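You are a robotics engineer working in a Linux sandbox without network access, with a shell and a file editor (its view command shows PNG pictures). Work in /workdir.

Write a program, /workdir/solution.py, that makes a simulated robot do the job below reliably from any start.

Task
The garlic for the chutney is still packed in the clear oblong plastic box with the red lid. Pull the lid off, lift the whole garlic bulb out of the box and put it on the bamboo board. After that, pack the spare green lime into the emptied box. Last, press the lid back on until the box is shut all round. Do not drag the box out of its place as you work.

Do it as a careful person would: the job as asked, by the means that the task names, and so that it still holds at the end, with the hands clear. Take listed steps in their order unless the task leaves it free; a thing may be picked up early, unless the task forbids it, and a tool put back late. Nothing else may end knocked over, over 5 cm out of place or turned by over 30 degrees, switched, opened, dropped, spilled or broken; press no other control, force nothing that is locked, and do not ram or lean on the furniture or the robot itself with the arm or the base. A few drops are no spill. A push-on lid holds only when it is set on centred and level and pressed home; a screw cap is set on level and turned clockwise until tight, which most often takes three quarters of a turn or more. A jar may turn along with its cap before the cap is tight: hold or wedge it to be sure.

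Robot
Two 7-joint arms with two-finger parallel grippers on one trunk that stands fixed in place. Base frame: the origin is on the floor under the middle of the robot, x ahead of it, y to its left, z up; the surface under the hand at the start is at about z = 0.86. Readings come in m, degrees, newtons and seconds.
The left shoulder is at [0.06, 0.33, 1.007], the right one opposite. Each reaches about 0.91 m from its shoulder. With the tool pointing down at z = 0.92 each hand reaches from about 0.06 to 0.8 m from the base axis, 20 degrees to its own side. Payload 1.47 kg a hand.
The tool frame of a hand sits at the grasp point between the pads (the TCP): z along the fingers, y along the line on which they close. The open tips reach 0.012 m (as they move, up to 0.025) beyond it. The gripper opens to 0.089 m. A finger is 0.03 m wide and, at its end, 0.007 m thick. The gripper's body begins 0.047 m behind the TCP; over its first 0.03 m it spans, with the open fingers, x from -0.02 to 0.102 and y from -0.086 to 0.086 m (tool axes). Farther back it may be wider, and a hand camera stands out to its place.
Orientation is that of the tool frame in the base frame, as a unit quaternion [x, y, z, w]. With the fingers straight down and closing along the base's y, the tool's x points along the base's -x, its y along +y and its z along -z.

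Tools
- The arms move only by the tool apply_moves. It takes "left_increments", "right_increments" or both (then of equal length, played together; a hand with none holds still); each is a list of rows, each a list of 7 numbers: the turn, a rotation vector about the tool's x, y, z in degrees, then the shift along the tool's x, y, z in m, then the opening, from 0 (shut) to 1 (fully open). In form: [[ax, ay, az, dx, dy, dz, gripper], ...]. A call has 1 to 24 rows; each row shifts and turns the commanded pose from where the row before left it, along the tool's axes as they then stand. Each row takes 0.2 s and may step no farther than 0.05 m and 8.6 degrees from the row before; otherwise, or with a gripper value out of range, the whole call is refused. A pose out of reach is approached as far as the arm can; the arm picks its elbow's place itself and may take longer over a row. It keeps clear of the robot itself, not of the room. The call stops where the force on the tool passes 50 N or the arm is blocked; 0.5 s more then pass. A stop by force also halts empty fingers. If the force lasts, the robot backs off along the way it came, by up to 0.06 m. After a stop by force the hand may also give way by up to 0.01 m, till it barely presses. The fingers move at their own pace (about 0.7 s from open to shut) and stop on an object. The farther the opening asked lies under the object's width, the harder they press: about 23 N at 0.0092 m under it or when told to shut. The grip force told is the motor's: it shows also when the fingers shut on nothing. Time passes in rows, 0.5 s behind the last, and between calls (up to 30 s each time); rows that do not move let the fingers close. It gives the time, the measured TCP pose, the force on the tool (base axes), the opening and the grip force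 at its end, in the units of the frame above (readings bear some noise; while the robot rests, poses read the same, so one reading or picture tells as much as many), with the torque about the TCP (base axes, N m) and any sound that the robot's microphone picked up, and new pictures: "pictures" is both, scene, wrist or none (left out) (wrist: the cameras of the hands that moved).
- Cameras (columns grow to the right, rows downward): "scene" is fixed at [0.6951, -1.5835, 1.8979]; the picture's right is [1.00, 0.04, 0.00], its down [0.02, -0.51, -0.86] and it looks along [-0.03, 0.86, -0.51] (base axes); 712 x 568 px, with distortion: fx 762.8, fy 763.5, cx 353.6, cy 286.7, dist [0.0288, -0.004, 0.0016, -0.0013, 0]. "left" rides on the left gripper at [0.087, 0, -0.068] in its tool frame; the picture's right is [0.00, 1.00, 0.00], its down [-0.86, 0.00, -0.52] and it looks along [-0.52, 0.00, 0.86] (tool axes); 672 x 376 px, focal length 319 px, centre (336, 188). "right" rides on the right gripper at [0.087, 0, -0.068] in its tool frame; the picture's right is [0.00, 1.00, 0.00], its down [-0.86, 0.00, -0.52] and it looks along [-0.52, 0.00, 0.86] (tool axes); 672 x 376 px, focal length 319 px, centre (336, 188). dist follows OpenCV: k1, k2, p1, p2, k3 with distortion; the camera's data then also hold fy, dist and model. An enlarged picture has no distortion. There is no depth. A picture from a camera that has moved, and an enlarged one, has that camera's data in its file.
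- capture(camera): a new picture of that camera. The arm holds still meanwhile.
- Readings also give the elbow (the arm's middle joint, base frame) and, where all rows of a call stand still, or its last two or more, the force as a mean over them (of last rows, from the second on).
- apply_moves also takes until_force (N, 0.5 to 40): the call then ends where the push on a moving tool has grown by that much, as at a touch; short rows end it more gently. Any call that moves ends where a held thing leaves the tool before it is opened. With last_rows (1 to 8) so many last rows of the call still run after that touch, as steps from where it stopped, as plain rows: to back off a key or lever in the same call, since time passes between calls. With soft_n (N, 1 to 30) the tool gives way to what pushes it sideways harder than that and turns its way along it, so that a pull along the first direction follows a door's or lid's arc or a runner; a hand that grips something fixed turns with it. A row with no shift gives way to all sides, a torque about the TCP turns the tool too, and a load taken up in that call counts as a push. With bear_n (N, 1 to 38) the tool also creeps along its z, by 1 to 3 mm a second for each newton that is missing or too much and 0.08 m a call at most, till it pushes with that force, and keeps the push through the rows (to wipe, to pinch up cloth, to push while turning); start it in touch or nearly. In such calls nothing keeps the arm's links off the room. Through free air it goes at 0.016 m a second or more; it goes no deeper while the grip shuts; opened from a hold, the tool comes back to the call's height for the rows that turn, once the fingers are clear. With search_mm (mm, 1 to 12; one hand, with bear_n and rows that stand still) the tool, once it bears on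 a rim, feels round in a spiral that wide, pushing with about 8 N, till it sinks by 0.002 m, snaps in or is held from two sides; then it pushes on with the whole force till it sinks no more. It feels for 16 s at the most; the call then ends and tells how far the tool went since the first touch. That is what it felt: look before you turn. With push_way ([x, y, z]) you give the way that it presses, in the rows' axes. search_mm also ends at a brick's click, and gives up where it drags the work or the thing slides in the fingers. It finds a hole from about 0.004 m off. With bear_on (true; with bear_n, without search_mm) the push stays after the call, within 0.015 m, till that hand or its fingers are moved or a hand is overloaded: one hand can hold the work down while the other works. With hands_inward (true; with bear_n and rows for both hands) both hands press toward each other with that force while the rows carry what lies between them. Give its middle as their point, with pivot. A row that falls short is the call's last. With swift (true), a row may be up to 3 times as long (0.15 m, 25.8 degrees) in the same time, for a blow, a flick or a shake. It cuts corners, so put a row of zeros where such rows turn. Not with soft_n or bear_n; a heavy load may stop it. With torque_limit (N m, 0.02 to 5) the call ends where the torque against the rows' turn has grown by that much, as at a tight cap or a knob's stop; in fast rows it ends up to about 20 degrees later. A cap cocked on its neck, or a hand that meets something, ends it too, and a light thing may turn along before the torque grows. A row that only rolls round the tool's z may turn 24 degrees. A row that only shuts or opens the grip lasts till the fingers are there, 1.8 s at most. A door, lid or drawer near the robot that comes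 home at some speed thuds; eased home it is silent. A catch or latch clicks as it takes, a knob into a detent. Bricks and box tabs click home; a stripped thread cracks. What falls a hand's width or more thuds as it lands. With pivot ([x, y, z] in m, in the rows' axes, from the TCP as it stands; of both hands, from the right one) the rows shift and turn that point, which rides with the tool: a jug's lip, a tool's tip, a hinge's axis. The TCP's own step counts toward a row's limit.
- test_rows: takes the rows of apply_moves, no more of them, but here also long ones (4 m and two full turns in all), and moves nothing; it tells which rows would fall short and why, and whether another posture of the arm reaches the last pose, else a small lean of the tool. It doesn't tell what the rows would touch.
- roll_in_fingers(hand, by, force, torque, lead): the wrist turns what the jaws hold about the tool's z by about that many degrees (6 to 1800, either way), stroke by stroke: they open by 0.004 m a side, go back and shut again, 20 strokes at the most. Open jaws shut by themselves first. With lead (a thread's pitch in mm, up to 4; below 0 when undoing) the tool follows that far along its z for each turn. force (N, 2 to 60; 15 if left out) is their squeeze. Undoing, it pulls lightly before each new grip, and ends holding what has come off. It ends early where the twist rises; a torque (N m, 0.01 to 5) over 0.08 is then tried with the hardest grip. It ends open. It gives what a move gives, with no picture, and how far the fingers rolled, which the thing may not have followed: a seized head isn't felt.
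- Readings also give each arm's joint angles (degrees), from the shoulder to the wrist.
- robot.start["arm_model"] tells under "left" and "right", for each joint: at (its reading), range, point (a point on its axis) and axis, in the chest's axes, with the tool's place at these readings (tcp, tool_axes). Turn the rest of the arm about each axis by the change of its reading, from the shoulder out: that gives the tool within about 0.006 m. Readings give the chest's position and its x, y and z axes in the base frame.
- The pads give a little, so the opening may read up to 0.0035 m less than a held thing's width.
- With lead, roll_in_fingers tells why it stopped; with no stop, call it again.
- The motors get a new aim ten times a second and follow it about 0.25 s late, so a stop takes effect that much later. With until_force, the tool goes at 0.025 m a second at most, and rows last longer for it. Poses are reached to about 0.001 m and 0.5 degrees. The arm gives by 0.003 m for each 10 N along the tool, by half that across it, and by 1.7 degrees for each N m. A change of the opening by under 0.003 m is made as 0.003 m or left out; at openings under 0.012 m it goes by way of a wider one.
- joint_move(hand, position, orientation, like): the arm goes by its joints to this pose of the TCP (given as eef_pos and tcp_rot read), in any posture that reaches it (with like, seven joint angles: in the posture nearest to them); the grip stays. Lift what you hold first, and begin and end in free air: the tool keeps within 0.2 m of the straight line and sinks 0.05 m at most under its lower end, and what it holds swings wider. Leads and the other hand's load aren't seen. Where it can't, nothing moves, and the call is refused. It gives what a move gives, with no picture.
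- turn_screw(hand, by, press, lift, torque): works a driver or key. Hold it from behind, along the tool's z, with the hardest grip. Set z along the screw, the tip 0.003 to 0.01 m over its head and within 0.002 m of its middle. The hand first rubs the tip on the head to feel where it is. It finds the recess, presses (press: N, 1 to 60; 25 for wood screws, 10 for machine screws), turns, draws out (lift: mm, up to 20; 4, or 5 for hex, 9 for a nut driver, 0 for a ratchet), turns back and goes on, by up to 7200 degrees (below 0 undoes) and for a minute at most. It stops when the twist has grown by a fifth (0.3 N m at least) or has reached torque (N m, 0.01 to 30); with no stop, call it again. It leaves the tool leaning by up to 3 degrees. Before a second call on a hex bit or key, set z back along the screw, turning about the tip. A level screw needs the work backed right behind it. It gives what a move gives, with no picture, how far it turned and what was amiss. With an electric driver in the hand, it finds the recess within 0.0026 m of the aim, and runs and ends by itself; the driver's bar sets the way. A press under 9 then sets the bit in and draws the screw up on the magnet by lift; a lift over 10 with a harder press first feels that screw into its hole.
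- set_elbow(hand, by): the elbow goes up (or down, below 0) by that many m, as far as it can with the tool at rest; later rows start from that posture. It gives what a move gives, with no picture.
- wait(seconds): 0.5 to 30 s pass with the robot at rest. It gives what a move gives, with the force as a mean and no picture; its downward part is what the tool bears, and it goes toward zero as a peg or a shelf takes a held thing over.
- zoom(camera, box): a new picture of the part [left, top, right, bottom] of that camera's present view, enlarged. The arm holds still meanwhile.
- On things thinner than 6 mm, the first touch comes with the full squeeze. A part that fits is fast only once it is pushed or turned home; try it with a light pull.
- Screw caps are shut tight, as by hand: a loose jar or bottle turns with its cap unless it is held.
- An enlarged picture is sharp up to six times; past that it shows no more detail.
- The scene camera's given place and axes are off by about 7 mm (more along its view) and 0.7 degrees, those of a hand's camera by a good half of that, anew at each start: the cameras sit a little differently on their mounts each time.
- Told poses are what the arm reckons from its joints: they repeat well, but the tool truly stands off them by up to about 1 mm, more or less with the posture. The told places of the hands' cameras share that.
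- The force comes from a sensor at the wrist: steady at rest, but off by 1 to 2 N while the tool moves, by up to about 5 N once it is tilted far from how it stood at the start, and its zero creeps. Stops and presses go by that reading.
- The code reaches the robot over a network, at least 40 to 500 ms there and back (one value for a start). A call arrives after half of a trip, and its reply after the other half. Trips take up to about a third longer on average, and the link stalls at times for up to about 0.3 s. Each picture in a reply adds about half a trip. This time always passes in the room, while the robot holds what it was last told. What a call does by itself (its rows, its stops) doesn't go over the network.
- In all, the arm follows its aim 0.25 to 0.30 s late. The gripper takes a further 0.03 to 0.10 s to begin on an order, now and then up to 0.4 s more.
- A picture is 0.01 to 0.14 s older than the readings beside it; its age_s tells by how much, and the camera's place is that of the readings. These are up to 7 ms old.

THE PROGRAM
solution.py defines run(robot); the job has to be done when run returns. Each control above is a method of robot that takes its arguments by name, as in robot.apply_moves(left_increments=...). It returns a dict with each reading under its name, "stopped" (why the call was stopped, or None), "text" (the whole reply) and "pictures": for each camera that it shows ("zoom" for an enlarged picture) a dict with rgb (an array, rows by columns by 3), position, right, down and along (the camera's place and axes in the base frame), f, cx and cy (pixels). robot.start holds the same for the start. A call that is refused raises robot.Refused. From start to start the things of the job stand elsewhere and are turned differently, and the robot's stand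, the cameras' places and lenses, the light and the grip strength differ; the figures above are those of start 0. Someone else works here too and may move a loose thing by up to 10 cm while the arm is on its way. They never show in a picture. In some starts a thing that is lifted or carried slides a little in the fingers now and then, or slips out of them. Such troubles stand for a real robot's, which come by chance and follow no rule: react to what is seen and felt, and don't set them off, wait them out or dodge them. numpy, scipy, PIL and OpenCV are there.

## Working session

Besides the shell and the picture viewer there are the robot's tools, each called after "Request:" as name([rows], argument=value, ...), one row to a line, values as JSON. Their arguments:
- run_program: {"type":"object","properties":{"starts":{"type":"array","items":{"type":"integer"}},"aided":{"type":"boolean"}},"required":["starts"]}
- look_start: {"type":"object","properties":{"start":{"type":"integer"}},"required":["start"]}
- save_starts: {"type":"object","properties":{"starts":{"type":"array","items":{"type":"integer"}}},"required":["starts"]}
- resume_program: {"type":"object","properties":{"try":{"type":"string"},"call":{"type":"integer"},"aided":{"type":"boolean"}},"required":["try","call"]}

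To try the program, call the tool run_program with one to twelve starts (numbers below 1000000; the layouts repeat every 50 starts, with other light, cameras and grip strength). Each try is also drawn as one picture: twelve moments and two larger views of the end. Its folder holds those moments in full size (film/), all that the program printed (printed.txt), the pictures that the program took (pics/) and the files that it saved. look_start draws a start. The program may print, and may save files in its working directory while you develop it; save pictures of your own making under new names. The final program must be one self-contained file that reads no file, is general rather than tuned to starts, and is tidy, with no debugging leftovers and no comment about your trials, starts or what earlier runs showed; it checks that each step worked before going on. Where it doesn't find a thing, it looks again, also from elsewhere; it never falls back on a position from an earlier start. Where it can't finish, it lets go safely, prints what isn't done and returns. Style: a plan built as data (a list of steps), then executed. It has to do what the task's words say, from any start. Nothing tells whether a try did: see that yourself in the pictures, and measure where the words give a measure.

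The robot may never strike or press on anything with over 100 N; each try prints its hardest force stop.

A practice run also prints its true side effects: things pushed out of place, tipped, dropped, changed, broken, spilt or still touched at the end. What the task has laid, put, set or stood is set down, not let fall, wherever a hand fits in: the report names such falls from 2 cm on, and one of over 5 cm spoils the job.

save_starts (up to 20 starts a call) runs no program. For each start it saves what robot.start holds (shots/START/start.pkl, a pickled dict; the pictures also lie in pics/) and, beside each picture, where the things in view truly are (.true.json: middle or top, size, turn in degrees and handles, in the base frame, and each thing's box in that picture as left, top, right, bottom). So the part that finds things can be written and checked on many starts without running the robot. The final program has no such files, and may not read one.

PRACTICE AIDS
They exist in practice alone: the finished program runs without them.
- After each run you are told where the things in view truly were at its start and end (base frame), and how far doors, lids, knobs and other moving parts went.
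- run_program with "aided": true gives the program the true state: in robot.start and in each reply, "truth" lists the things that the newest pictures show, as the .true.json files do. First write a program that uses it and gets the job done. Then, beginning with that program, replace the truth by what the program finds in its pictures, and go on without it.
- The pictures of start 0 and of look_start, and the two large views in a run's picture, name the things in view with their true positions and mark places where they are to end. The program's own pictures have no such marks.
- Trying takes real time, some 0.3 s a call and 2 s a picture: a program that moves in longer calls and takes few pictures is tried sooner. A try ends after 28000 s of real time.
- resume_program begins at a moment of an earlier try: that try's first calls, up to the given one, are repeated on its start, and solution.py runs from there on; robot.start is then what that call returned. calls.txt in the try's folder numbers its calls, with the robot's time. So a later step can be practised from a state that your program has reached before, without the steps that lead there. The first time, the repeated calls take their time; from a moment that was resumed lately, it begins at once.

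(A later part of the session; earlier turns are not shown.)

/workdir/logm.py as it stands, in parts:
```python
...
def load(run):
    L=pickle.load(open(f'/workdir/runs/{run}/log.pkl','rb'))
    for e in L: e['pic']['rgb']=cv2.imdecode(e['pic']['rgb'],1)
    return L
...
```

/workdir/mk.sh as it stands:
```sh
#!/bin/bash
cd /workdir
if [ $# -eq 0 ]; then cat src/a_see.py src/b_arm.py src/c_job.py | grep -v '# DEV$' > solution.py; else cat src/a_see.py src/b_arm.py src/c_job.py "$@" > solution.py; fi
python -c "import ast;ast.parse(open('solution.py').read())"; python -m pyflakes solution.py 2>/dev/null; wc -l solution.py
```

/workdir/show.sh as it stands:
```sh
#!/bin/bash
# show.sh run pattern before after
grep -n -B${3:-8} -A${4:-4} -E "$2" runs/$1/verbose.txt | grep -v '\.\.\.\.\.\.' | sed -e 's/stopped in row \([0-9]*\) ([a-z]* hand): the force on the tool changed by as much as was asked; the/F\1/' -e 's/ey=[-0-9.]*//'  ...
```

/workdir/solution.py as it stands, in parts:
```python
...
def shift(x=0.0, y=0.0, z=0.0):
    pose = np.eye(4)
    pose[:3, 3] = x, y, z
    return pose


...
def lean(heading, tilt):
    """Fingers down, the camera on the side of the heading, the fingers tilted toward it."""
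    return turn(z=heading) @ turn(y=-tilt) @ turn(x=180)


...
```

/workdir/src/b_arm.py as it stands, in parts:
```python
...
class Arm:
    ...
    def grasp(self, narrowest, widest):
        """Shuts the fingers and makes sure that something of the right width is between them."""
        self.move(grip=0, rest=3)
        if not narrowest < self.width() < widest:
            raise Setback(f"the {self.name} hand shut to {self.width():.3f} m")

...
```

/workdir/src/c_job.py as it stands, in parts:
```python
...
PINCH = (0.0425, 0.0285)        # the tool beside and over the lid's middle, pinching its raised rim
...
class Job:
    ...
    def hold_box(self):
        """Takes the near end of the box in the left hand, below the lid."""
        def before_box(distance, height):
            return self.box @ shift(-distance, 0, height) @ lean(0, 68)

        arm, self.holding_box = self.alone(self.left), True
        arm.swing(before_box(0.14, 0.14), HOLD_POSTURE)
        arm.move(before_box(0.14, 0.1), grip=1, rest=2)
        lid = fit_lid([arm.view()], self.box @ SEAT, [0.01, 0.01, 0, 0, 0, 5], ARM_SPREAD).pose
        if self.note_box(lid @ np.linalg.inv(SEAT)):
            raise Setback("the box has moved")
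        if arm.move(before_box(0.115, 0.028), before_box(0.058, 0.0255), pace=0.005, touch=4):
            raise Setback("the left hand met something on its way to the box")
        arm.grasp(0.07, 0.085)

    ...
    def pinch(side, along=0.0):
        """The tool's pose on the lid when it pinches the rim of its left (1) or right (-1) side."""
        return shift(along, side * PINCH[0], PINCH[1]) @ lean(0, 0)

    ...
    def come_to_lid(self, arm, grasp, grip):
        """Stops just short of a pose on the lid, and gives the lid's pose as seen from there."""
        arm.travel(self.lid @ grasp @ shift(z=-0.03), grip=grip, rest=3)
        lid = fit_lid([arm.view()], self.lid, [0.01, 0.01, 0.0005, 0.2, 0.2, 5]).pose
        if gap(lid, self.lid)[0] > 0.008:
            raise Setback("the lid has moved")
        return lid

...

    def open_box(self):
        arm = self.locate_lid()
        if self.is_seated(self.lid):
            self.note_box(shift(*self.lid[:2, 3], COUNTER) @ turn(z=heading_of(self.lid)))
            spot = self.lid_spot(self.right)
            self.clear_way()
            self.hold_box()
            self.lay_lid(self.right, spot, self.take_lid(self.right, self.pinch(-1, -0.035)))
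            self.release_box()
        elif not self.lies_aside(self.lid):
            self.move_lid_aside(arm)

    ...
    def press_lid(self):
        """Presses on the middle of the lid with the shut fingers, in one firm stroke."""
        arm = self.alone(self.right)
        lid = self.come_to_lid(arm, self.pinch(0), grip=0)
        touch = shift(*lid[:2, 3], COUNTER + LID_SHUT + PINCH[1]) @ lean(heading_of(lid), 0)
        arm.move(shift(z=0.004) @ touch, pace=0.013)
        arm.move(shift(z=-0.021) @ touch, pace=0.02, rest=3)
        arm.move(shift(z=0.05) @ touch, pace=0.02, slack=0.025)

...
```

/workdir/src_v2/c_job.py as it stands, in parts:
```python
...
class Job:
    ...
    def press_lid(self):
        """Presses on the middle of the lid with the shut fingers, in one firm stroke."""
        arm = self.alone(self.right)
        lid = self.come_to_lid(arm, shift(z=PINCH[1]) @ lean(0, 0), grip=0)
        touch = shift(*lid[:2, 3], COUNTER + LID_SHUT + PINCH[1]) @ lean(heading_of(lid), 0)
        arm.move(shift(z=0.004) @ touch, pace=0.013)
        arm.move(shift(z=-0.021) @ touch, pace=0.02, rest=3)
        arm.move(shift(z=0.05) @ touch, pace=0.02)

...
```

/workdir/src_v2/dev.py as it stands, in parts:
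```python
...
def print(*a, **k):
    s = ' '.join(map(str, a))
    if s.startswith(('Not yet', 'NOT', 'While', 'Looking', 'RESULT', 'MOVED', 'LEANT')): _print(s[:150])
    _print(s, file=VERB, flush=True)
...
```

Request:
run_program(starts=[200,1252,3353,456,5560,661,7763,865,9968,1069,11120,1271])

```text
start 200: the program ran to its end; ended at 271 s after 158 calls; force stops 0; side effects: none; picture: runs/026_start200/film.png
truly, at the start (base frame, m): food box middle [0.53, -0.02, 0.89], turned 0.0 degrees; garlic bulb middle [0.529, -0.021, 0.89], turned -90.0 degrees; bamboo board middle [0.813, -0.165, 0.869], turned -94.0 degrees; lime middle [0.454, 0.245, 0.884]; food box top [0.53, -0.02, 0.864], turned 0.0 degrees; lid middle [0.53, -0.02, 0.919], turned 0.0 degrees
truly, at the end (base frame, m): food box middle [0.532, -0.022, 0.89], turned -1.0 degrees; garlic bulb middle [0.729, 0.008, 0.904], turned 154.0 degrees; bamboo board middle [0.813, -0.165, 0.869], turned -94.0 degrees; lime middle [0.532, -0.023, 0.888]; food box top [0.532, -0.022, 0.864], turned -1.0 degrees; small steel bowl middle [0.68, 0.385, 0.88], turned -90.0 degrees; garlic clove middle [0.688, 0.229, 0.87], turned 126.0 degrees; garlic clove middle [0.682, 0.192, 0.87], turned -142.0 degrees; garlic clove middle [0.725, 0.231, 0.87], turned 94.0 degrees; small steel plate middle [0.71, 0.205, 0.868], turned -90.0 degrees; garlic clove middle [0.714, 0.173, 0.87], turned -90.0 degrees; garlic clove middle [0.74, 0.199, 0.87], turned 2.0 degrees; small steel bowl middle [0.77, 0.33, 0.88], turned -90.0 degrees; lid middle [0.532, -0.022, 0.919], turned -1.0 degrees; small steel bowl middle [0.78, 0.43, 0.88], turned -90.0 degrees; stone mortar middle [0.87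, 0.2, 0.896], turned -90.0 degrees
Not yet done: pull the lid off (the load slipped out of the right hand)
Not yet done: set the lid on the box (the load slipped out of the right hand)

start 1252: the program ran to its end; ended at 266 s after 130 calls; force stops 0; side effects: none; picture: runs/026_start1252/film.png
truly, at the start (base frame, m): food box middle [0.53, -0.02, 0.89], turned 0.0 degrees; garlic bulb middle [0.529, -0.021, 0.89], turned -90.0 degrees; bamboo board middle [0.813, -0.165, 0.869], turned -94.0 degrees; lime middle [0.501, 0.151, 0.884]; food box top [0.53, -0.02, 0.864], turned 0.0 degrees; lid middle [0.53, -0.02, 0.919], turned 0.0 degrees
truly, at the end (base frame, m): food box middle [0.529, -0.024, 0.89], turned -1.0 degrees; garlic bulb middle [0.73, 0.005, 0.904], turned 155.0 degrees; bamboo board middle [0.813, -0.165, 0.869], turned -94.0 degrees; lime middle [0.53, -0.024, 0.888]; food box top [0.529, -0.024, 0.864], turned -1.0 degrees; small steel bowl middle [0.68, 0.385, 0.88], turned -90.0 degrees; garlic clove middle [0.688, 0.229, 0.87], turned 126.0 degrees; garlic clove middle [0.682, 0.192, 0.87], turned -142.0 degrees; small steel plate middle [0.71, 0.205, 0.868], turned -90.0 degrees; small steel bowl middle [0.77, 0.33, 0.88], turned -90.0 degrees; lid middle [0.529, -0.024, 0.919], turned -1.0 degrees; small steel bowl middle [0.78, 0.43, 0.88], turned -90.0 degrees; stone mortar middle [0.87, 0.2, 0.896], turned -90.0 degrees; top left counter drawer middle [0.703, 0.189, 0.741], slid to 0.0 (shut 0.0, open 0.705); turmeric cup middle [0.742, -0.561, 0.882], turned -90.0 degrees; rock salt cup middle [0.703, -0.615, 0.882], turned -90.0 degrees
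truly, parts that move: top left counter drawer slides from 0 (shut) to 705 (open) mm: 0 at the start, 0 to 0 on the way, 0 at the end; second left counter drawer slides from 0 (shut) to 705 (open) mm: 0 at the start, 0 to 0 on the way, 0 at the end

start 3353: the program ran to its end; ended at 231 s after 130 calls; force stops 0; side effects: none; picture: runs/026_start3353/film.png
truly, at the start (base frame, m): food box middle [0.53, -0.02, 0.89], turned 0.0 degrees; garlic bulb middle [0.529, -0.021, 0.89], turned -90.0 degrees; bamboo board middle [0.813, -0.165, 0.869], turned -94.0 degrees; lime middle [0.586, 0.361, 0.884]; food box top [0.53, -0.02, 0.864], turned 0.0 degrees; lid middle [0.53, -0.02, 0.919], turned 0.0 degrees; garlic clove middle [0.682, 0.192, 0.87], turned -142.0 degrees
truly, at the end (base frame, m): food box middle [0.53, -0.024, 0.89], turned 0.0 degrees; garlic bulb middle [0.73, 0.008, 0.904], turned 154.0 degrees; bamboo board middle [0.813, -0.165, 0.869], turned -94.0 degrees; lime middle [0.527, -0.031, 0.889]; food box top [0.53, -0.024, 0.864], turned 0.0 degrees; small steel bowl middle [0.68, 0.385, 0.88], turned -90.0 degrees; garlic clove middle [0.688, 0.229, 0.87], turned 126.0 degrees; garlic clove middle [0.682, 0.192, 0.87], turned -142.0 degrees; garlic clove middle [0.725, 0.231, 0.87], turned 94.0 degrees; small steel plate middle [0.71, 0.205, 0.868], turned -90.0 degrees; garlic clove middle [0.714, 0.173, 0.87], turned -90.0 degrees; garlic clove middle [0.74, 0.199, 0.87], turned 2.0 degrees; small steel bowl middle [0.77, 0.33, 0.88], turned -90.0 degrees; lid middle [0.53, -0.024, 0.919], turned -1.0 degrees; small steel bowl middle [0.78, 0.43, 0.88], turned -90.0 degrees; stone mortar middle [0.87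, 0.2, 0.896], turned -90.0 degrees

start 456: the program ran to its end; ended at 274 s after 137 calls; force stops 0; side effects: none; picture: runs/026_start456/film.png
truly, at the start (base frame, m): food box middle [0.53, -0.02, 0.89], turned 0.0 degrees; garlic bulb middle [0.529, -0.021, 0.89], turned -90.0 degrees; bamboo board middle [0.813, -0.165, 0.869], turned -94.0 degrees; lime middle [0.482, 0.372, 0.884]; food box top [0.53, -0.02, 0.864], turned 0.0 degrees; lid middle [0.53, -0.02, 0.919], turned 0.0 degrees
truly, at the end (base frame, m): food box middle [0.532, -0.022, 0.89], turned -1.0 degrees; garlic bulb middle [0.73, 0.006, 0.904], turned 154.0 degrees; bamboo board middle [0.813, -0.165, 0.869], turned -94.0 degrees; lime middle [0.527, -0.022, 0.887]; food box top [0.532, -0.022, 0.864], turned -1.0 degrees; garlic clove middle [0.688, 0.229, 0.87], turned 126.0 degrees; garlic clove middle [0.682, 0.192, 0.87], turned -142.0 degrees; garlic clove middle [0.725, 0.23, 0.87], turned 94.0 degrees; small steel plate middle [0.71, 0.205, 0.868], turned -90.0 degrees; garlic clove middle [0.714, 0.173, 0.87], turned -90.0 degrees; garlic clove middle [0.74, 0.199, 0.87], turned 2.0 degrees; small steel bowl middle [0.77, 0.33, 0.88], turned -90.0 degrees; lid middle [0.532, -0.022, 0.919], turned -1.0 degrees; small steel bowl middle [0.78, 0.43, 0.88], turned -90.0 degrees; stone mortar middle [0.87, 0.2, 0.896], turned -90.0 degrees; top left counter drawer middle [0.703, 0.189, 0.741], slid to 0.0 (shut 0.0, open 0.705)
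truly, parts that move: top left counter drawer slides from 0 (shut) to 705 (open) mm: 0 at the start, 0 to 0 on the way, 0 at the end
Not yet done: pull the lid off (the load slipped out of the right hand)

start 5560: the program ran to its end; ended at 227 s after 130 calls; force stops 0; side effects: none; picture: runs/026_start5560/film.png
truly, at the start (base frame, m): food box middle [0.48, -0.02, 0.89], turned 0.0 degrees; garlic bulb middle [0.479, -0.021, 0.89], turned -90.0 degrees; bamboo board middle [0.763, -0.165, 0.869], turned -94.0 degrees; lime middle [0.496, 0.227, 0.884]; food box top [0.48, -0.02, 0.864], turned 0.0 degrees; lid middle [0.48, -0.02, 0.919], turned 0.0 degrees; garlic clove middle [0.632, 0.192, 0.87], turned -142.0 degrees
truly, at the end (base frame, m): food box middle [0.481, -0.022, 0.89], turned 0.0 degrees; garlic bulb middle [0.674, 0.01, 0.904], turned 150.0 degrees; bamboo board middle [0.763, -0.165, 0.869], turned -94.0 degrees; lime middle [0.481, -0.023, 0.888]; food box top [0.481, -0.022, 0.864], turned 0.0 degrees; garlic clove middle [0.638, 0.229, 0.87], turned 126.0 degrees; small steel bowl middle [0.63, 0.385, 0.88], turned -90.0 degrees; garlic clove middle [0.632, 0.192, 0.87], turned -142.0 degrees; garlic clove middle [0.675, 0.231, 0.87], turned 94.0 degrees; small steel plate middle [0.66, 0.205, 0.868], turned -90.0 degrees; garlic clove middle [0.664, 0.173, 0.87], turned -90.0 degrees; garlic clove middle [0.69, 0.199, 0.87], turned 2.0 degrees; small steel bowl middle [0.72, 0.33, 0.88], turned -90.0 degrees; small steel bowl middle [0.73, 0.43, 0.88], turned -90.0 degrees; lid middle [0.481, -0.022, 0.919], turned 0.0 degrees; stone mortar middle [0.82, 0.2, 0.896], turned -90.0 degrees
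truly, parts that move: top left counter drawer slides from 0 (shut) to 705 (open) mm: 0 at the start, 0 to 0 on the way, 0 at the end

start 661: the program ran to its end; ended at 244 s after 130 calls; force stops 0; side effects: none; picture: runs/026_start661/film.png
truly, at the start (base frame, m): food box middle [0.53, -0.02, 0.89], turned 0.0 degrees; garlic bulb middle [0.529, -0.021, 0.89], turned -90.0 degrees; bamboo board middle [0.813, -0.165, 0.869], turned -94.0 degrees; lime middle [0.58, 0.191, 0.884]; food box top [0.53, -0.02, 0.864], turned 0.0 degrees; lid middle [0.53, -0.02, 0.919], turned 0.0 degrees; garlic clove middle [0.682, 0.192, 0.87], turned -142.0 degrees
truly, at the end (base frame, m): food box middle [0.531, -0.022, 0.89], turned -1.0 degrees; garlic bulb middle [0.73, 0.008, 0.904], turned 152.0 degrees; bamboo board middle [0.813, -0.165, 0.869], turned -94.0 degrees; lime middle [0.531, -0.023, 0.888]; food box top [0.531, -0.022, 0.864], turned -1.0 degrees; small steel bowl middle [0.68, 0.385, 0.88], turned -90.0 degrees; garlic clove middle [0.688, 0.229, 0.87], turned 126.0 degrees; garlic clove middle [0.682, 0.192, 0.87], turned -142.0 degrees; garlic clove middle [0.725, 0.23, 0.87], turned 94.0 degrees; small steel plate middle [0.71, 0.205, 0.868], turned -90.0 degrees; garlic clove middle [0.714, 0.173, 0.87], turned -90.0 degrees; garlic clove middle [0.74, 0.199, 0.87], turned 2.0 degrees; small steel bowl middle [0.77, 0.33, 0.88], turned -90.0 degrees; lid middle [0.531, -0.022, 0.919], turned -1.0 degrees; small steel bowl middle [0.78, 0.43, 0.88], turned -90.0 degrees; stone mortar middle [0.87, 0.2, 0.896], turned -90.0 degrees

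start 7763: the program ran to its end; ended at 225 s after 130 calls; force stops 0; side effects: none; picture: runs/026_start7763/film.png
truly, at the start (base frame, m): food box middle [0.48, 0.03, 0.89], turned 0.0 degrees; garlic bulb middle [0.479, 0.029, 0.89], turned -90.0 degrees; bamboo board middle [0.763, -0.115, 0.869], turned -94.0 degrees; lime middle [0.484, 0.332, 0.884]; food box top [0.48, 0.03, 0.864], turned 0.0 degrees; lid middle [0.48, 0.03, 0.919], turned 0.0 degrees
truly, at the end (base frame, m): food box middle [0.481, 0.028, 0.89], turned -1.0 degrees; garlic bulb middle [0.672, 0.061, 0.904], turned 156.0 degrees; bamboo board middle [0.763, -0.115, 0.869], turned -94.0 degrees; lime middle [0.471, 0.02, 0.888]; food box top [0.481, 0.028, 0.864], turned -1.0 degrees; garlic clove middle [0.638, 0.279, 0.87], turned 126.0 degrees; garlic clove middle [0.632, 0.242, 0.87], turned -142.0 degrees; small steel plate middle [0.66, 0.255, 0.868], turned -90.0 degrees; garlic clove middle [0.675, 0.281, 0.87], turned 94.0 degrees; garlic clove middle [0.664, 0.223, 0.87], turned -90.0 degrees; garlic clove middle [0.69, 0.249, 0.87], turned 2.0 degrees; small steel bowl middle [0.72, 0.38, 0.88], turned -90.0 degrees; lid middle [0.481, 0.028, 0.919], turned -2.0 degrees; small steel bowl middle [0.73, 0.48, 0.88], turned -90.0 degrees; stone mortar middle [0.82, 0.25, 0.896], turned -90.0 degrees; turmeric cup middle [0.692, -0.511, 0.882], turned -90.0 degrees

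start 865: the program ran to its end; ended at 238 s after 130 calls; force stops 0; side effects: none; picture: runs/026_start865/film.png
truly, at the start (base frame, m): food box middle [0.53, 0.03, 0.89], turned 0.0 degrees; garlic bulb middle [0.529, 0.029, 0.89], turned -90.0 degrees; bamboo board middle [0.813, -0.115, 0.869], turned -94.0 degrees; lime middle [0.483, 0.164, 0.884]; food box top [0.53, 0.03, 0.864], turned 0.0 degrees; lid middle [0.53, 0.03, 0.919], turned 0.0 degrees
truly, at the end (base frame, m): food box middle [0.531, 0.028, 0.89], turned -1.0 degrees; garlic bulb middle [0.724, 0.06, 0.904], turned 157.0 degrees; bamboo board middle [0.813, -0.115, 0.869], turned -94.0 degrees; lime middle [0.532, 0.026, 0.888]; food box top [0.531, 0.028, 0.864], turned -1.0 degrees; garlic clove middle [0.682, 0.242, 0.87], turned -142.0 degrees; garlic clove middle [0.688, 0.279, 0.87], turned 126.0 degrees; small steel plate middle [0.71, 0.255, 0.868], turned -90.0 degrees; garlic clove middle [0.714, 0.223, 0.87], turned -90.0 degrees; garlic clove middle [0.725, 0.28, 0.87], turned 94.0 degrees; small steel bowl middle [0.68, 0.435, 0.88], turned -90.0 degrees; garlic clove middle [0.74, 0.249, 0.87], turned 2.0 degrees; lid middle [0.531, 0.028, 0.919], turned -1.0 degrees; small steel bowl middle [0.77, 0.38, 0.88], turned -90.0 degrees; small steel bowl middle [0.78, 0.48, 0.88], turned -90.0 degrees; rock salt cup middle [0.703, -0.565, 0.882], turned -90.0 degrees
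truly, parts that move: top left counter drawer slides from 0 (shut) to 705 (open) mm: 0 at the start, 0 to 0 on the way, 0 at the end; second left counter drawer slides from 0 (shut) to 705 (open) mm: 0 at the start, 0 to 0 on the way, 0 at the end

start 9968: the program ran to its end; ended at 267 s after 130 calls; force stops 0; side effects: none; picture: runs/026_start9968/film.png
truly, at the start (base frame, m): food box middle [0.48, 0.03, 0.89], turned 0.0 degrees; garlic bulb middle [0.479, 0.029, 0.89], turned -90.0 degrees; bamboo board middle [0.763, -0.115, 0.869], turned -94.0 degrees; lime middle [0.533, 0.454, 0.884]; food box top [0.48, 0.03, 0.864], turned 0.0 degrees; lid middle [0.48, 0.03, 0.919], turned 0.0 degrees; garlic clove middle [0.632, 0.242, 0.87], turned -142.0 degrees; garlic clove middle [0.638, 0.279, 0.87], turned 126.0 degrees; garlic clove middle [0.664, 0.223, 0.87], turned -90.0 degrees; small steel plate middle [0.66, 0.255, 0.868], turned -90.0 degrees; garlic clove middle [0.675, 0.281, 0.87], turned 94.0 degrees; garlic clove middle [0.69, 0.249, 0.87], turned 2.0 degrees
truly, at the end (base frame, m): food box middle [0.482, 0.027, 0.89], turned -1.0 degrees; garlic bulb middle [0.674, 0.059, 0.904], turned 154.0 degrees; bamboo board middle [0.763, -0.115, 0.869], turned -94.0 degrees; lime middle [0.467, 0.028, 0.887]; food box top [0.482, 0.027, 0.864], turned -1.0 degrees; garlic clove middle [0.638, 0.279, 0.87], turned 126.0 degrees; garlic clove middle [0.632, 0.242, 0.87], turned -142.0 degrees; small steel plate middle [0.66, 0.255, 0.868], turned -90.0 degrees; garlic clove middle [0.675, 0.281, 0.87], turned 94.0 degrees; garlic clove middle [0.664, 0.223, 0.87], turned -90.0 degrees; garlic clove middle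 [0.69, 0.249, 0.87], turned 2.0 degrees; small steel bowl middle [0.63, 0.435, 0.88], turned -90.0 degrees; small steel bowl middle [0.72, 0.38, 0.88], turned -90.0 degrees; lid middle [0.482, 0.027, 0.919], turned -1.0 degrees; small steel bowl middle [0.73, 0.48, 0.88], turned -90.0 degrees; stone mortar middle [0.82, 0.25, 0.896], turned -90.0 degrees

start 1069: the program ran to its end; ended at 270 s after 130 calls; force stops 0; side effects: none; picture: runs/026_start1069/film.png
truly, at the start (base frame, m): food box middle [0.43, -0.02, 0.89], turned 0.0 degrees; garlic bulb middle [0.429, -0.021, 0.89], turned -90.0 degrees; bamboo board middle [0.713, -0.165, 0.869], turned -94.0 degrees; lime middle [0.407, 0.451, 0.884]; food box top [0.43, -0.02, 0.864], turned 0.0 degrees; lid middle [0.43, -0.02, 0.919], turned 0.0 degrees; garlic clove middle [0.582, 0.192, 0.87], turned -142.0 degrees; garlic clove middle [0.588, 0.229, 0.87], turned 126.0 degrees; garlic clove middle [0.614, 0.173, 0.87], turned -90.0 degrees; small steel plate middle [0.61, 0.205, 0.868], turned -90.0 degrees; garlic clove middle [0.625, 0.231, 0.87], turned 94.0 degrees; garlic clove middle [0.64, 0.199, 0.87], turned 2.0 degrees; small steel bowl middle [0.58, 0.385, 0.88], turned -90.0 degrees; small steel bowl middle [0.67, 0.33, 0.88], turned -90.0 degrees
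truly, at the end (base frame, m): food box middle [0.431, -0.023, 0.89], turned -1.0 degrees; garlic bulb middle [0.621, 0.013, 0.904], turned 151.0 degrees; bamboo board middle [0.713, -0.165, 0.869], turned -94.0 degrees; lime middle [0.423, -0.028, 0.888]; food box top [0.431, -0.023, 0.864], turned -1.0 degrees; garlic clove middle [0.588, 0.229, 0.87], turned 126.0 degrees; small steel bowl middle [0.58, 0.385, 0.88], turned -90.0 degrees; garlic clove middle [0.582, 0.192, 0.87], turned -142.0 degrees; garlic clove middle [0.625, 0.231, 0.87], turned 94.0 degrees; small steel plate middle [0.61, 0.205, 0.868], turned -90.0 degrees; small steel bowl middle [0.67, 0.33, 0.88], turned -90.0 degrees; garlic clove middle [0.64, 0.199, 0.87], turned 2.0 degrees; garlic clove middle [0.614, 0.173, 0.87], turned -90.0 degrees; small steel bowl middle [0.68, 0.43, 0.88], turned -90.0 degrees; stone mortar middle [0.77, 0.2, 0.896], turned -90.0 degrees; tempering pan middle [0.662, -0.219, 0.917], turned -90.0 degrees

start 11120: the program ran to its end; ended at 289 s after 168 calls; force stops 0; side effects: none; picture: runs/026_start11120/film.png
truly, at the start (base frame, m): food box middle [0.58, -0.02, 0.89], turned 0.0 degrees; garlic bulb middle [0.579, -0.021, 0.89], turned -90.0 degrees; bamboo board middle [0.863, -0.165, 0.869], turned -94.0 degrees; lime middle [0.531, 0.249, 0.884]; food box top [0.58, -0.02, 0.864], turned 0.0 degrees; lid middle [0.58, -0.02, 0.919], turned 0.0 degrees
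truly, at the end (base frame, m): food box middle [0.581, -0.024, 0.89], turned -1.0 degrees; garlic bulb middle [0.785, 0.005, 0.904], turned 155.0 degrees; bamboo board middle [0.863, -0.165, 0.869], turned -94.0 degrees; lime middle [0.579, -0.025, 0.888]; food box top [0.581, -0.024, 0.864], turned -1.0 degrees; small steel bowl middle [0.73, 0.385, 0.88], turned -90.0 degrees; garlic clove middle [0.738, 0.228, 0.87], turned 126.0 degrees; garlic clove middle [0.732, 0.192, 0.87], turned -142.0 degrees; small steel plate middle [0.76, 0.205, 0.868], turned -90.0 degrees; garlic clove middle [0.775, 0.23, 0.87], turned 94.0 degrees; garlic clove middle [0.764, 0.173, 0.87], turned -90.0 degrees; garlic clove middle [0.79, 0.199, 0.87], turned 2.0 degrees; lid middle [0.581, -0.024, 0.919], turned -1.0 degrees; small steel bowl middle [0.82, 0.33, 0.88], turned -90.0 degrees; small steel bowl middle [0.83, 0.43, 0.88], turned -90.0 degrees; top left counter drawer middle [0.753, 0.189, 0.741], slid to 0.0 (shut 0.0, open 0.705)
truly, parts that move: top left counter drawer slides from 0 (shut) to 705 (open) mm: 0 at the start, 0 to 0 on the way, 0 at the end; second left counter drawer slides from 0 (shut) to 705 (open) mm: 0 at the start, 0 to 0 on the way, 0 at the end
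Not yet done: pull the lid off (the load slipped out of the right hand)
Not yet done: set the lid on the box (the load slipped out of the right hand)
Not yet done: set the lid on the box (the load slipped out of the right hand)

start 1271: the program ran to its end; ended at 273 s after 142 calls; force stops 0; side effects: none; picture: runs/026_start1271/film.png
truly, at the start (base frame, m): food box middle [0.53, -0.02, 0.89], turned 0.0 degrees; garlic bulb middle [0.529, -0.021, 0.89], turned -90.0 degrees; bamboo board middle [0.813, -0.165, 0.869], turned -94.0 degrees; lime middle [0.383, 0.019, 0.884]; food box top [0.53, -0.02, 0.864], turned 0.0 degrees; lid middle [0.53, -0.02, 0.919], turned 0.0 degrees
truly, at the end (base frame, m): food box middle [0.53, -0.024, 0.89], turned 0.0 degrees; garlic bulb middle [0.728, 0.007, 0.904], turned 154.0 degrees; bamboo board middle [0.813, -0.165, 0.869], turned -94.0 degrees; lime middle [0.53, -0.026, 0.888]; food box top [0.53, -0.024, 0.864], turned 0.0 degrees; small steel bowl middle [0.68, 0.385, 0.88], turned -90.0 degrees; garlic clove middle [0.688, 0.229, 0.87], turned 126.0 degrees; garlic clove middle [0.682, 0.192, 0.87], turned -142.0 degrees; garlic clove middle [0.725, 0.23, 0.87], turned 94.0 degrees; small steel plate middle [0.71, 0.205, 0.868], turned -90.0 degrees; garlic clove middle [0.714, 0.173, 0.87], turned -90.0 degrees; garlic clove middle [0.74, 0.199, 0.87], turned 2.0 degrees; small steel bowl middle [0.77, 0.33, 0.88], turned -90.0 degrees; lid middle [0.53, -0.024, 0.919], turned 0.0 degrees; small steel bowl middle [0.78, 0.43, 0.88], turned -90.0 degrees; stone mortar middle [0.87, 0.2, 0.896], turned -90.0 degrees
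```

```bash
cd /workdir && python - <<'EOF'
import glob,re,pickle,collections
T=collections.defaultdict(list)
for f in sorted(glob.glob('runs/0[12][0-9]_*/verbose.txt')):
    b=int(f[5:8])
    if b<19: continue
    s=int(f.split('start')[1].split('/')[0]); t=open(f).read()
    n=t.count('load slipped')
    L=pickle.load(open(f.replace('verbose.txt','log.pkl'),'rb'))
    g=max(e['read'].get('right_grip_force',0) for e in L)
    T[s%50].append(f'{s}:{n}@{g:.0f}N')
for k in sorted(T): print(k,' '.join(T[k]))
EOF
./show.sh 026_start11120 'load slipped' 7 0 170
```

```text
36-    37 t=73.8 open_box/take_lid/feel r p=[0.5476, -0.0651, 0.9484] hd=-0.5 tl=0.3 F=[-0.1, 0.0, 0.8] w=0.0361  STOP F6  
37-    38 t=74.7 open_box/take_lid r p=[0.5474, -0.065, 0.9492] hd=-0.5 tl=0.3 F=[0.0, 0.2, 0.2] w=0.0361   
38-    39 t=76.4 open_box/take_lid/grasp r p=[0.5473, -0.0646, 0.949] hd=-0.5 tl=0.3 F=[-0.2, 1.6, 0.0] w=0.0122   ['heard: pop']
39-    40 t=79.5 open_box/take_lid r p=[0.5473, -0.0647, 0.9728] hd=-0.5 tl=0.3 F=[0.4, -0.2, -0.1] w=0.0122   
40-      lid [ 0.5813 -0.0237  0.9426] [ 0.33  0.02 -0.62] [0.05]
41-    42 t=82.1 open_box/lay_lid/set_down/travel r p=[0.5205, -0.2176, 0.983] hd=-0.5 tl=0.3 F=[0.2, 0.4, -0.3] w=0.0122   
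42-    43 t=82.7 open_box/lay_lid/set_down/feel r p=[0.5208, -0.2181, 0.9805] hd=-0.5 tl=0.4 F=[0.3, 0.5, 0.4] w=0.0  STOP stopped in row 1 (right hand): the held thing l
43:Not yet done: pull the lid off (the load slipped out of the right hand)
--
105-   101 t=188.5 set_lid_on/take_lid/come_to_lid/travel r p=[0.5613, -0.1175, 0.9366] hd=-12.3 tl=0.3 F=[0.4, -0.1, 0.2] w=0.0357   
106-      lid [ 0.5522 -0.1582  0.8788] [ -0.07  -0.02 -11.98] [0.2]
107-   103 t=189.9 set_lid_on/take_lid r p=[0.5604, -0.1168, 0.9148] hd=-12.3 tl=0.2 F=[0.5, 0.1, 0.2] w=0.0353   
108-   104 t=191.7 set_lid_on/take_lid/feel r p=[0.5608, -0.1172, 0.9075] hd=-12.3 tl=0.2 F=[0.0, -0.1, 0.8] w=0.0357  STOP F6  
109-   105 t=192.6 set_lid_on/take_lid r p=[0.5606, -0.117, 0.9084] hd=-12.3 tl=0.3 F=[0.6, -0.3, 0.2] w=0.0353   
110-   106 t=194.2 set_lid_on/take_lid/grasp r p=[0.5607, -0.1173, 0.9087] hd=-12.1 tl=0.3 F=[0.6, 0.0, 0.1] w=0.0122   
111-   107 t=195.8 set_lid_on/take_lid r p=[0.5603, -0.1176, 0.9185] hd=-12.1 tl=0.3 F=[0.3, 0.0, 0.1] w=0.0  STOP stopped in row 6 (right hand): the held thing left the 
112:Not yet done: set the lid on the box (the load slipped out of the right hand)
--
122-   117 t=211.0 set_lid_on/take_lid/come_to_lid/travel r p=[0.5609, -0.1199, 0.9363] hd=-12.2 tl=0.3 F=[0.7, 0.0, 0.3] w=0.0365   
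123-      lid [ 0.5518 -0.1601  0.8787] [ -0.07  -0.01 -12.08] [0.21]
124-   119 t=212.4 set_lid_on/take_lid r p=[0.561, -0.1187, 0.9146] hd=-12.2 tl=0.3 F=[0.6, 0.1, 0.4] w=0.0365   
125-   120 t=214.3 set_lid_on/take_lid/feel r p=[0.5611, -0.1186, 0.9072] hd=-12.2 tl=0.3 F=[0.5, -0.3, 1.2] w=0.0365  STOP F6  
126-   121 t=215.2 set_lid_on/take_lid r p=[0.561, -0.1186, 0.9084] hd=-12.2 tl=0.3 F=[0.6, -0.1, 0.0] w=0.0365   
127-   122 t=216.8 set_lid_on/take_lid/grasp r p=[0.5611, -0.1185, 0.9088] hd=-12.2 tl=0.3 F=[0.9, 0.1, 1.4] w=0.0122   
128-   123 t=219.2 set_lid_on/take_lid r p=[0.5611, -0.1186, 0.9269] hd=-12.2 tl=0.3 F=[0.5, -0.2, -0.2] w=0.0  STOP stopped in row 10 (right hand): the held thing left t
129:Not yet done: set the lid on the box (the load slipped out of the right hand)Traceback (most recent call last):
  File "<stdin>", line 9, in <module>
ValueError: max() iterable argument is empty
```

```bash
cd /workdir && python - <<'EOF'
import glob,re,pickle,collections
T=collections.defaultdict(list)
for f in sorted(glob.glob('runs/0[12][0-9]_*/verbose.txt')):
    b=int(f[5:8])
    if b<19: continue
    s=int(f.split('start')[1].split('/')[0]); t=open(f).read()
    n=t.count('load slipped')
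    L=pickle.load(open(f.replace('verbose.txt','log.pkl'),'rb'))
    g=max([e['read'].get('right_grip_force',0) for e in L if 'lid_in_hand' in e['tag']],default=0)
    ws=sorted(set(re.findall(r'take_lid/grasp.* w=(\S+)',t)))
    T[s%50].append(f'{s}:{n}@{g:.0f}N')
for k in sorted(T): print(k,' '.join(T[k]))
EOF
```

```text
0 0:0@23N 0:0@23N 0:0@23N 200:2@28N
1 101:0@28N
2 2:0@20N 2:0@20N 2:0@20N 1252:0@24N
3 3:2@28N 3353:0@23N
4 104:0@28N
5 5:0@29N 105:0@28N
6 6:0@28N 6:0@28N 6:0@28N 456:1@28N
7 7:2@24N 107:0@28N
8 58:0@28N 108:1@28N
9 109:0@28N
10 10:0@28N 10:0@28N 10:0@28N 5560:0@28N
11 11:2@22N 661:0@28N
12 12:0@21N 112:0@25N
13 13:0@28N 13:3@28N 7763:0@22N
14 14:0@28N 114:0@28N
15 15:0@28N 15:0@28N 15:0@28N 15:0@28N 865:0@29N
16 16:1@21N 116:0@28N
17 17:1@28N 117:0@27N
18 18:1@28N 18:1@28N 9968:0@28N
19 69:0@28N 1069:0@27N
20 20:0@28N 20:0@28N 20:0@28N 20:0@28N 11120:3@28N
21 71:0@28N 1271:0@28N
22 72:0@28N
23 23:1@28N
24 24:1@26N
25 25:0@28N 25:0@28N 25:0@28N 25:0@28N
26 26:0@28N 26:0@28N
27 27:1@28N
29 29:0@28N 29:0@0N 29:0@28N 29:0@28N
```

```bash
cd /workdir && python - <<'EOF'
p='src/c_job.py'; s=open(p).read()
s=s.replace("lid = self.come_to_lid(arm, self.pinch(0), grip=0)","lid = self.come_to_lid(arm, shift(z=PINCH[1]) @ lean(0, 0), grip=0)")
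s=s.replace('''        """Takes the near end of the box in the left hand, below the lid."""''','''        """Takes the near end of the box in the left hand, below the lid, so that it stays put."""''')
s=s.replace('''    def open_box(self):
''','''    def open_box(self):
        """Pulls the lid off the held box and lays it aside; a lid that is off is only moved."""
''')
open(p,'w').write(s)
EOF
./mk.sh && awk 'length>100{print FILENAME": "FNR": "length}' solution.py; grep -n -i -E "start|trial|debug|DEV|DBG|truth|open\(|pickle|earlier|practice" solution.py
python - <<'EOF'
import ast,re,collections
src=open('/workdir/solution.py').read(); t=ast.parse(src)
names=[n.name for n in ast.walk(t) if isinstance(n,(ast.FunctionDef,ast.ClassDef))]+[x.id for n in t.body if isinstance(n,ast.Assign) for x in n.targets if isinstance(x,ast.Name)]
print('unused:',[n for n in names if len(re.findall(r'\b'+n+r'\b',src))<2])
EOF
cp solution.py final_candidate.py
```

```text
1079 solution.py
394:        self.reply = robot.start
419:            if line.startswith("heard"):
718:        views = [View(picture) for picture in self.robot.start["pictures"].values()]
unused: ['run']
```

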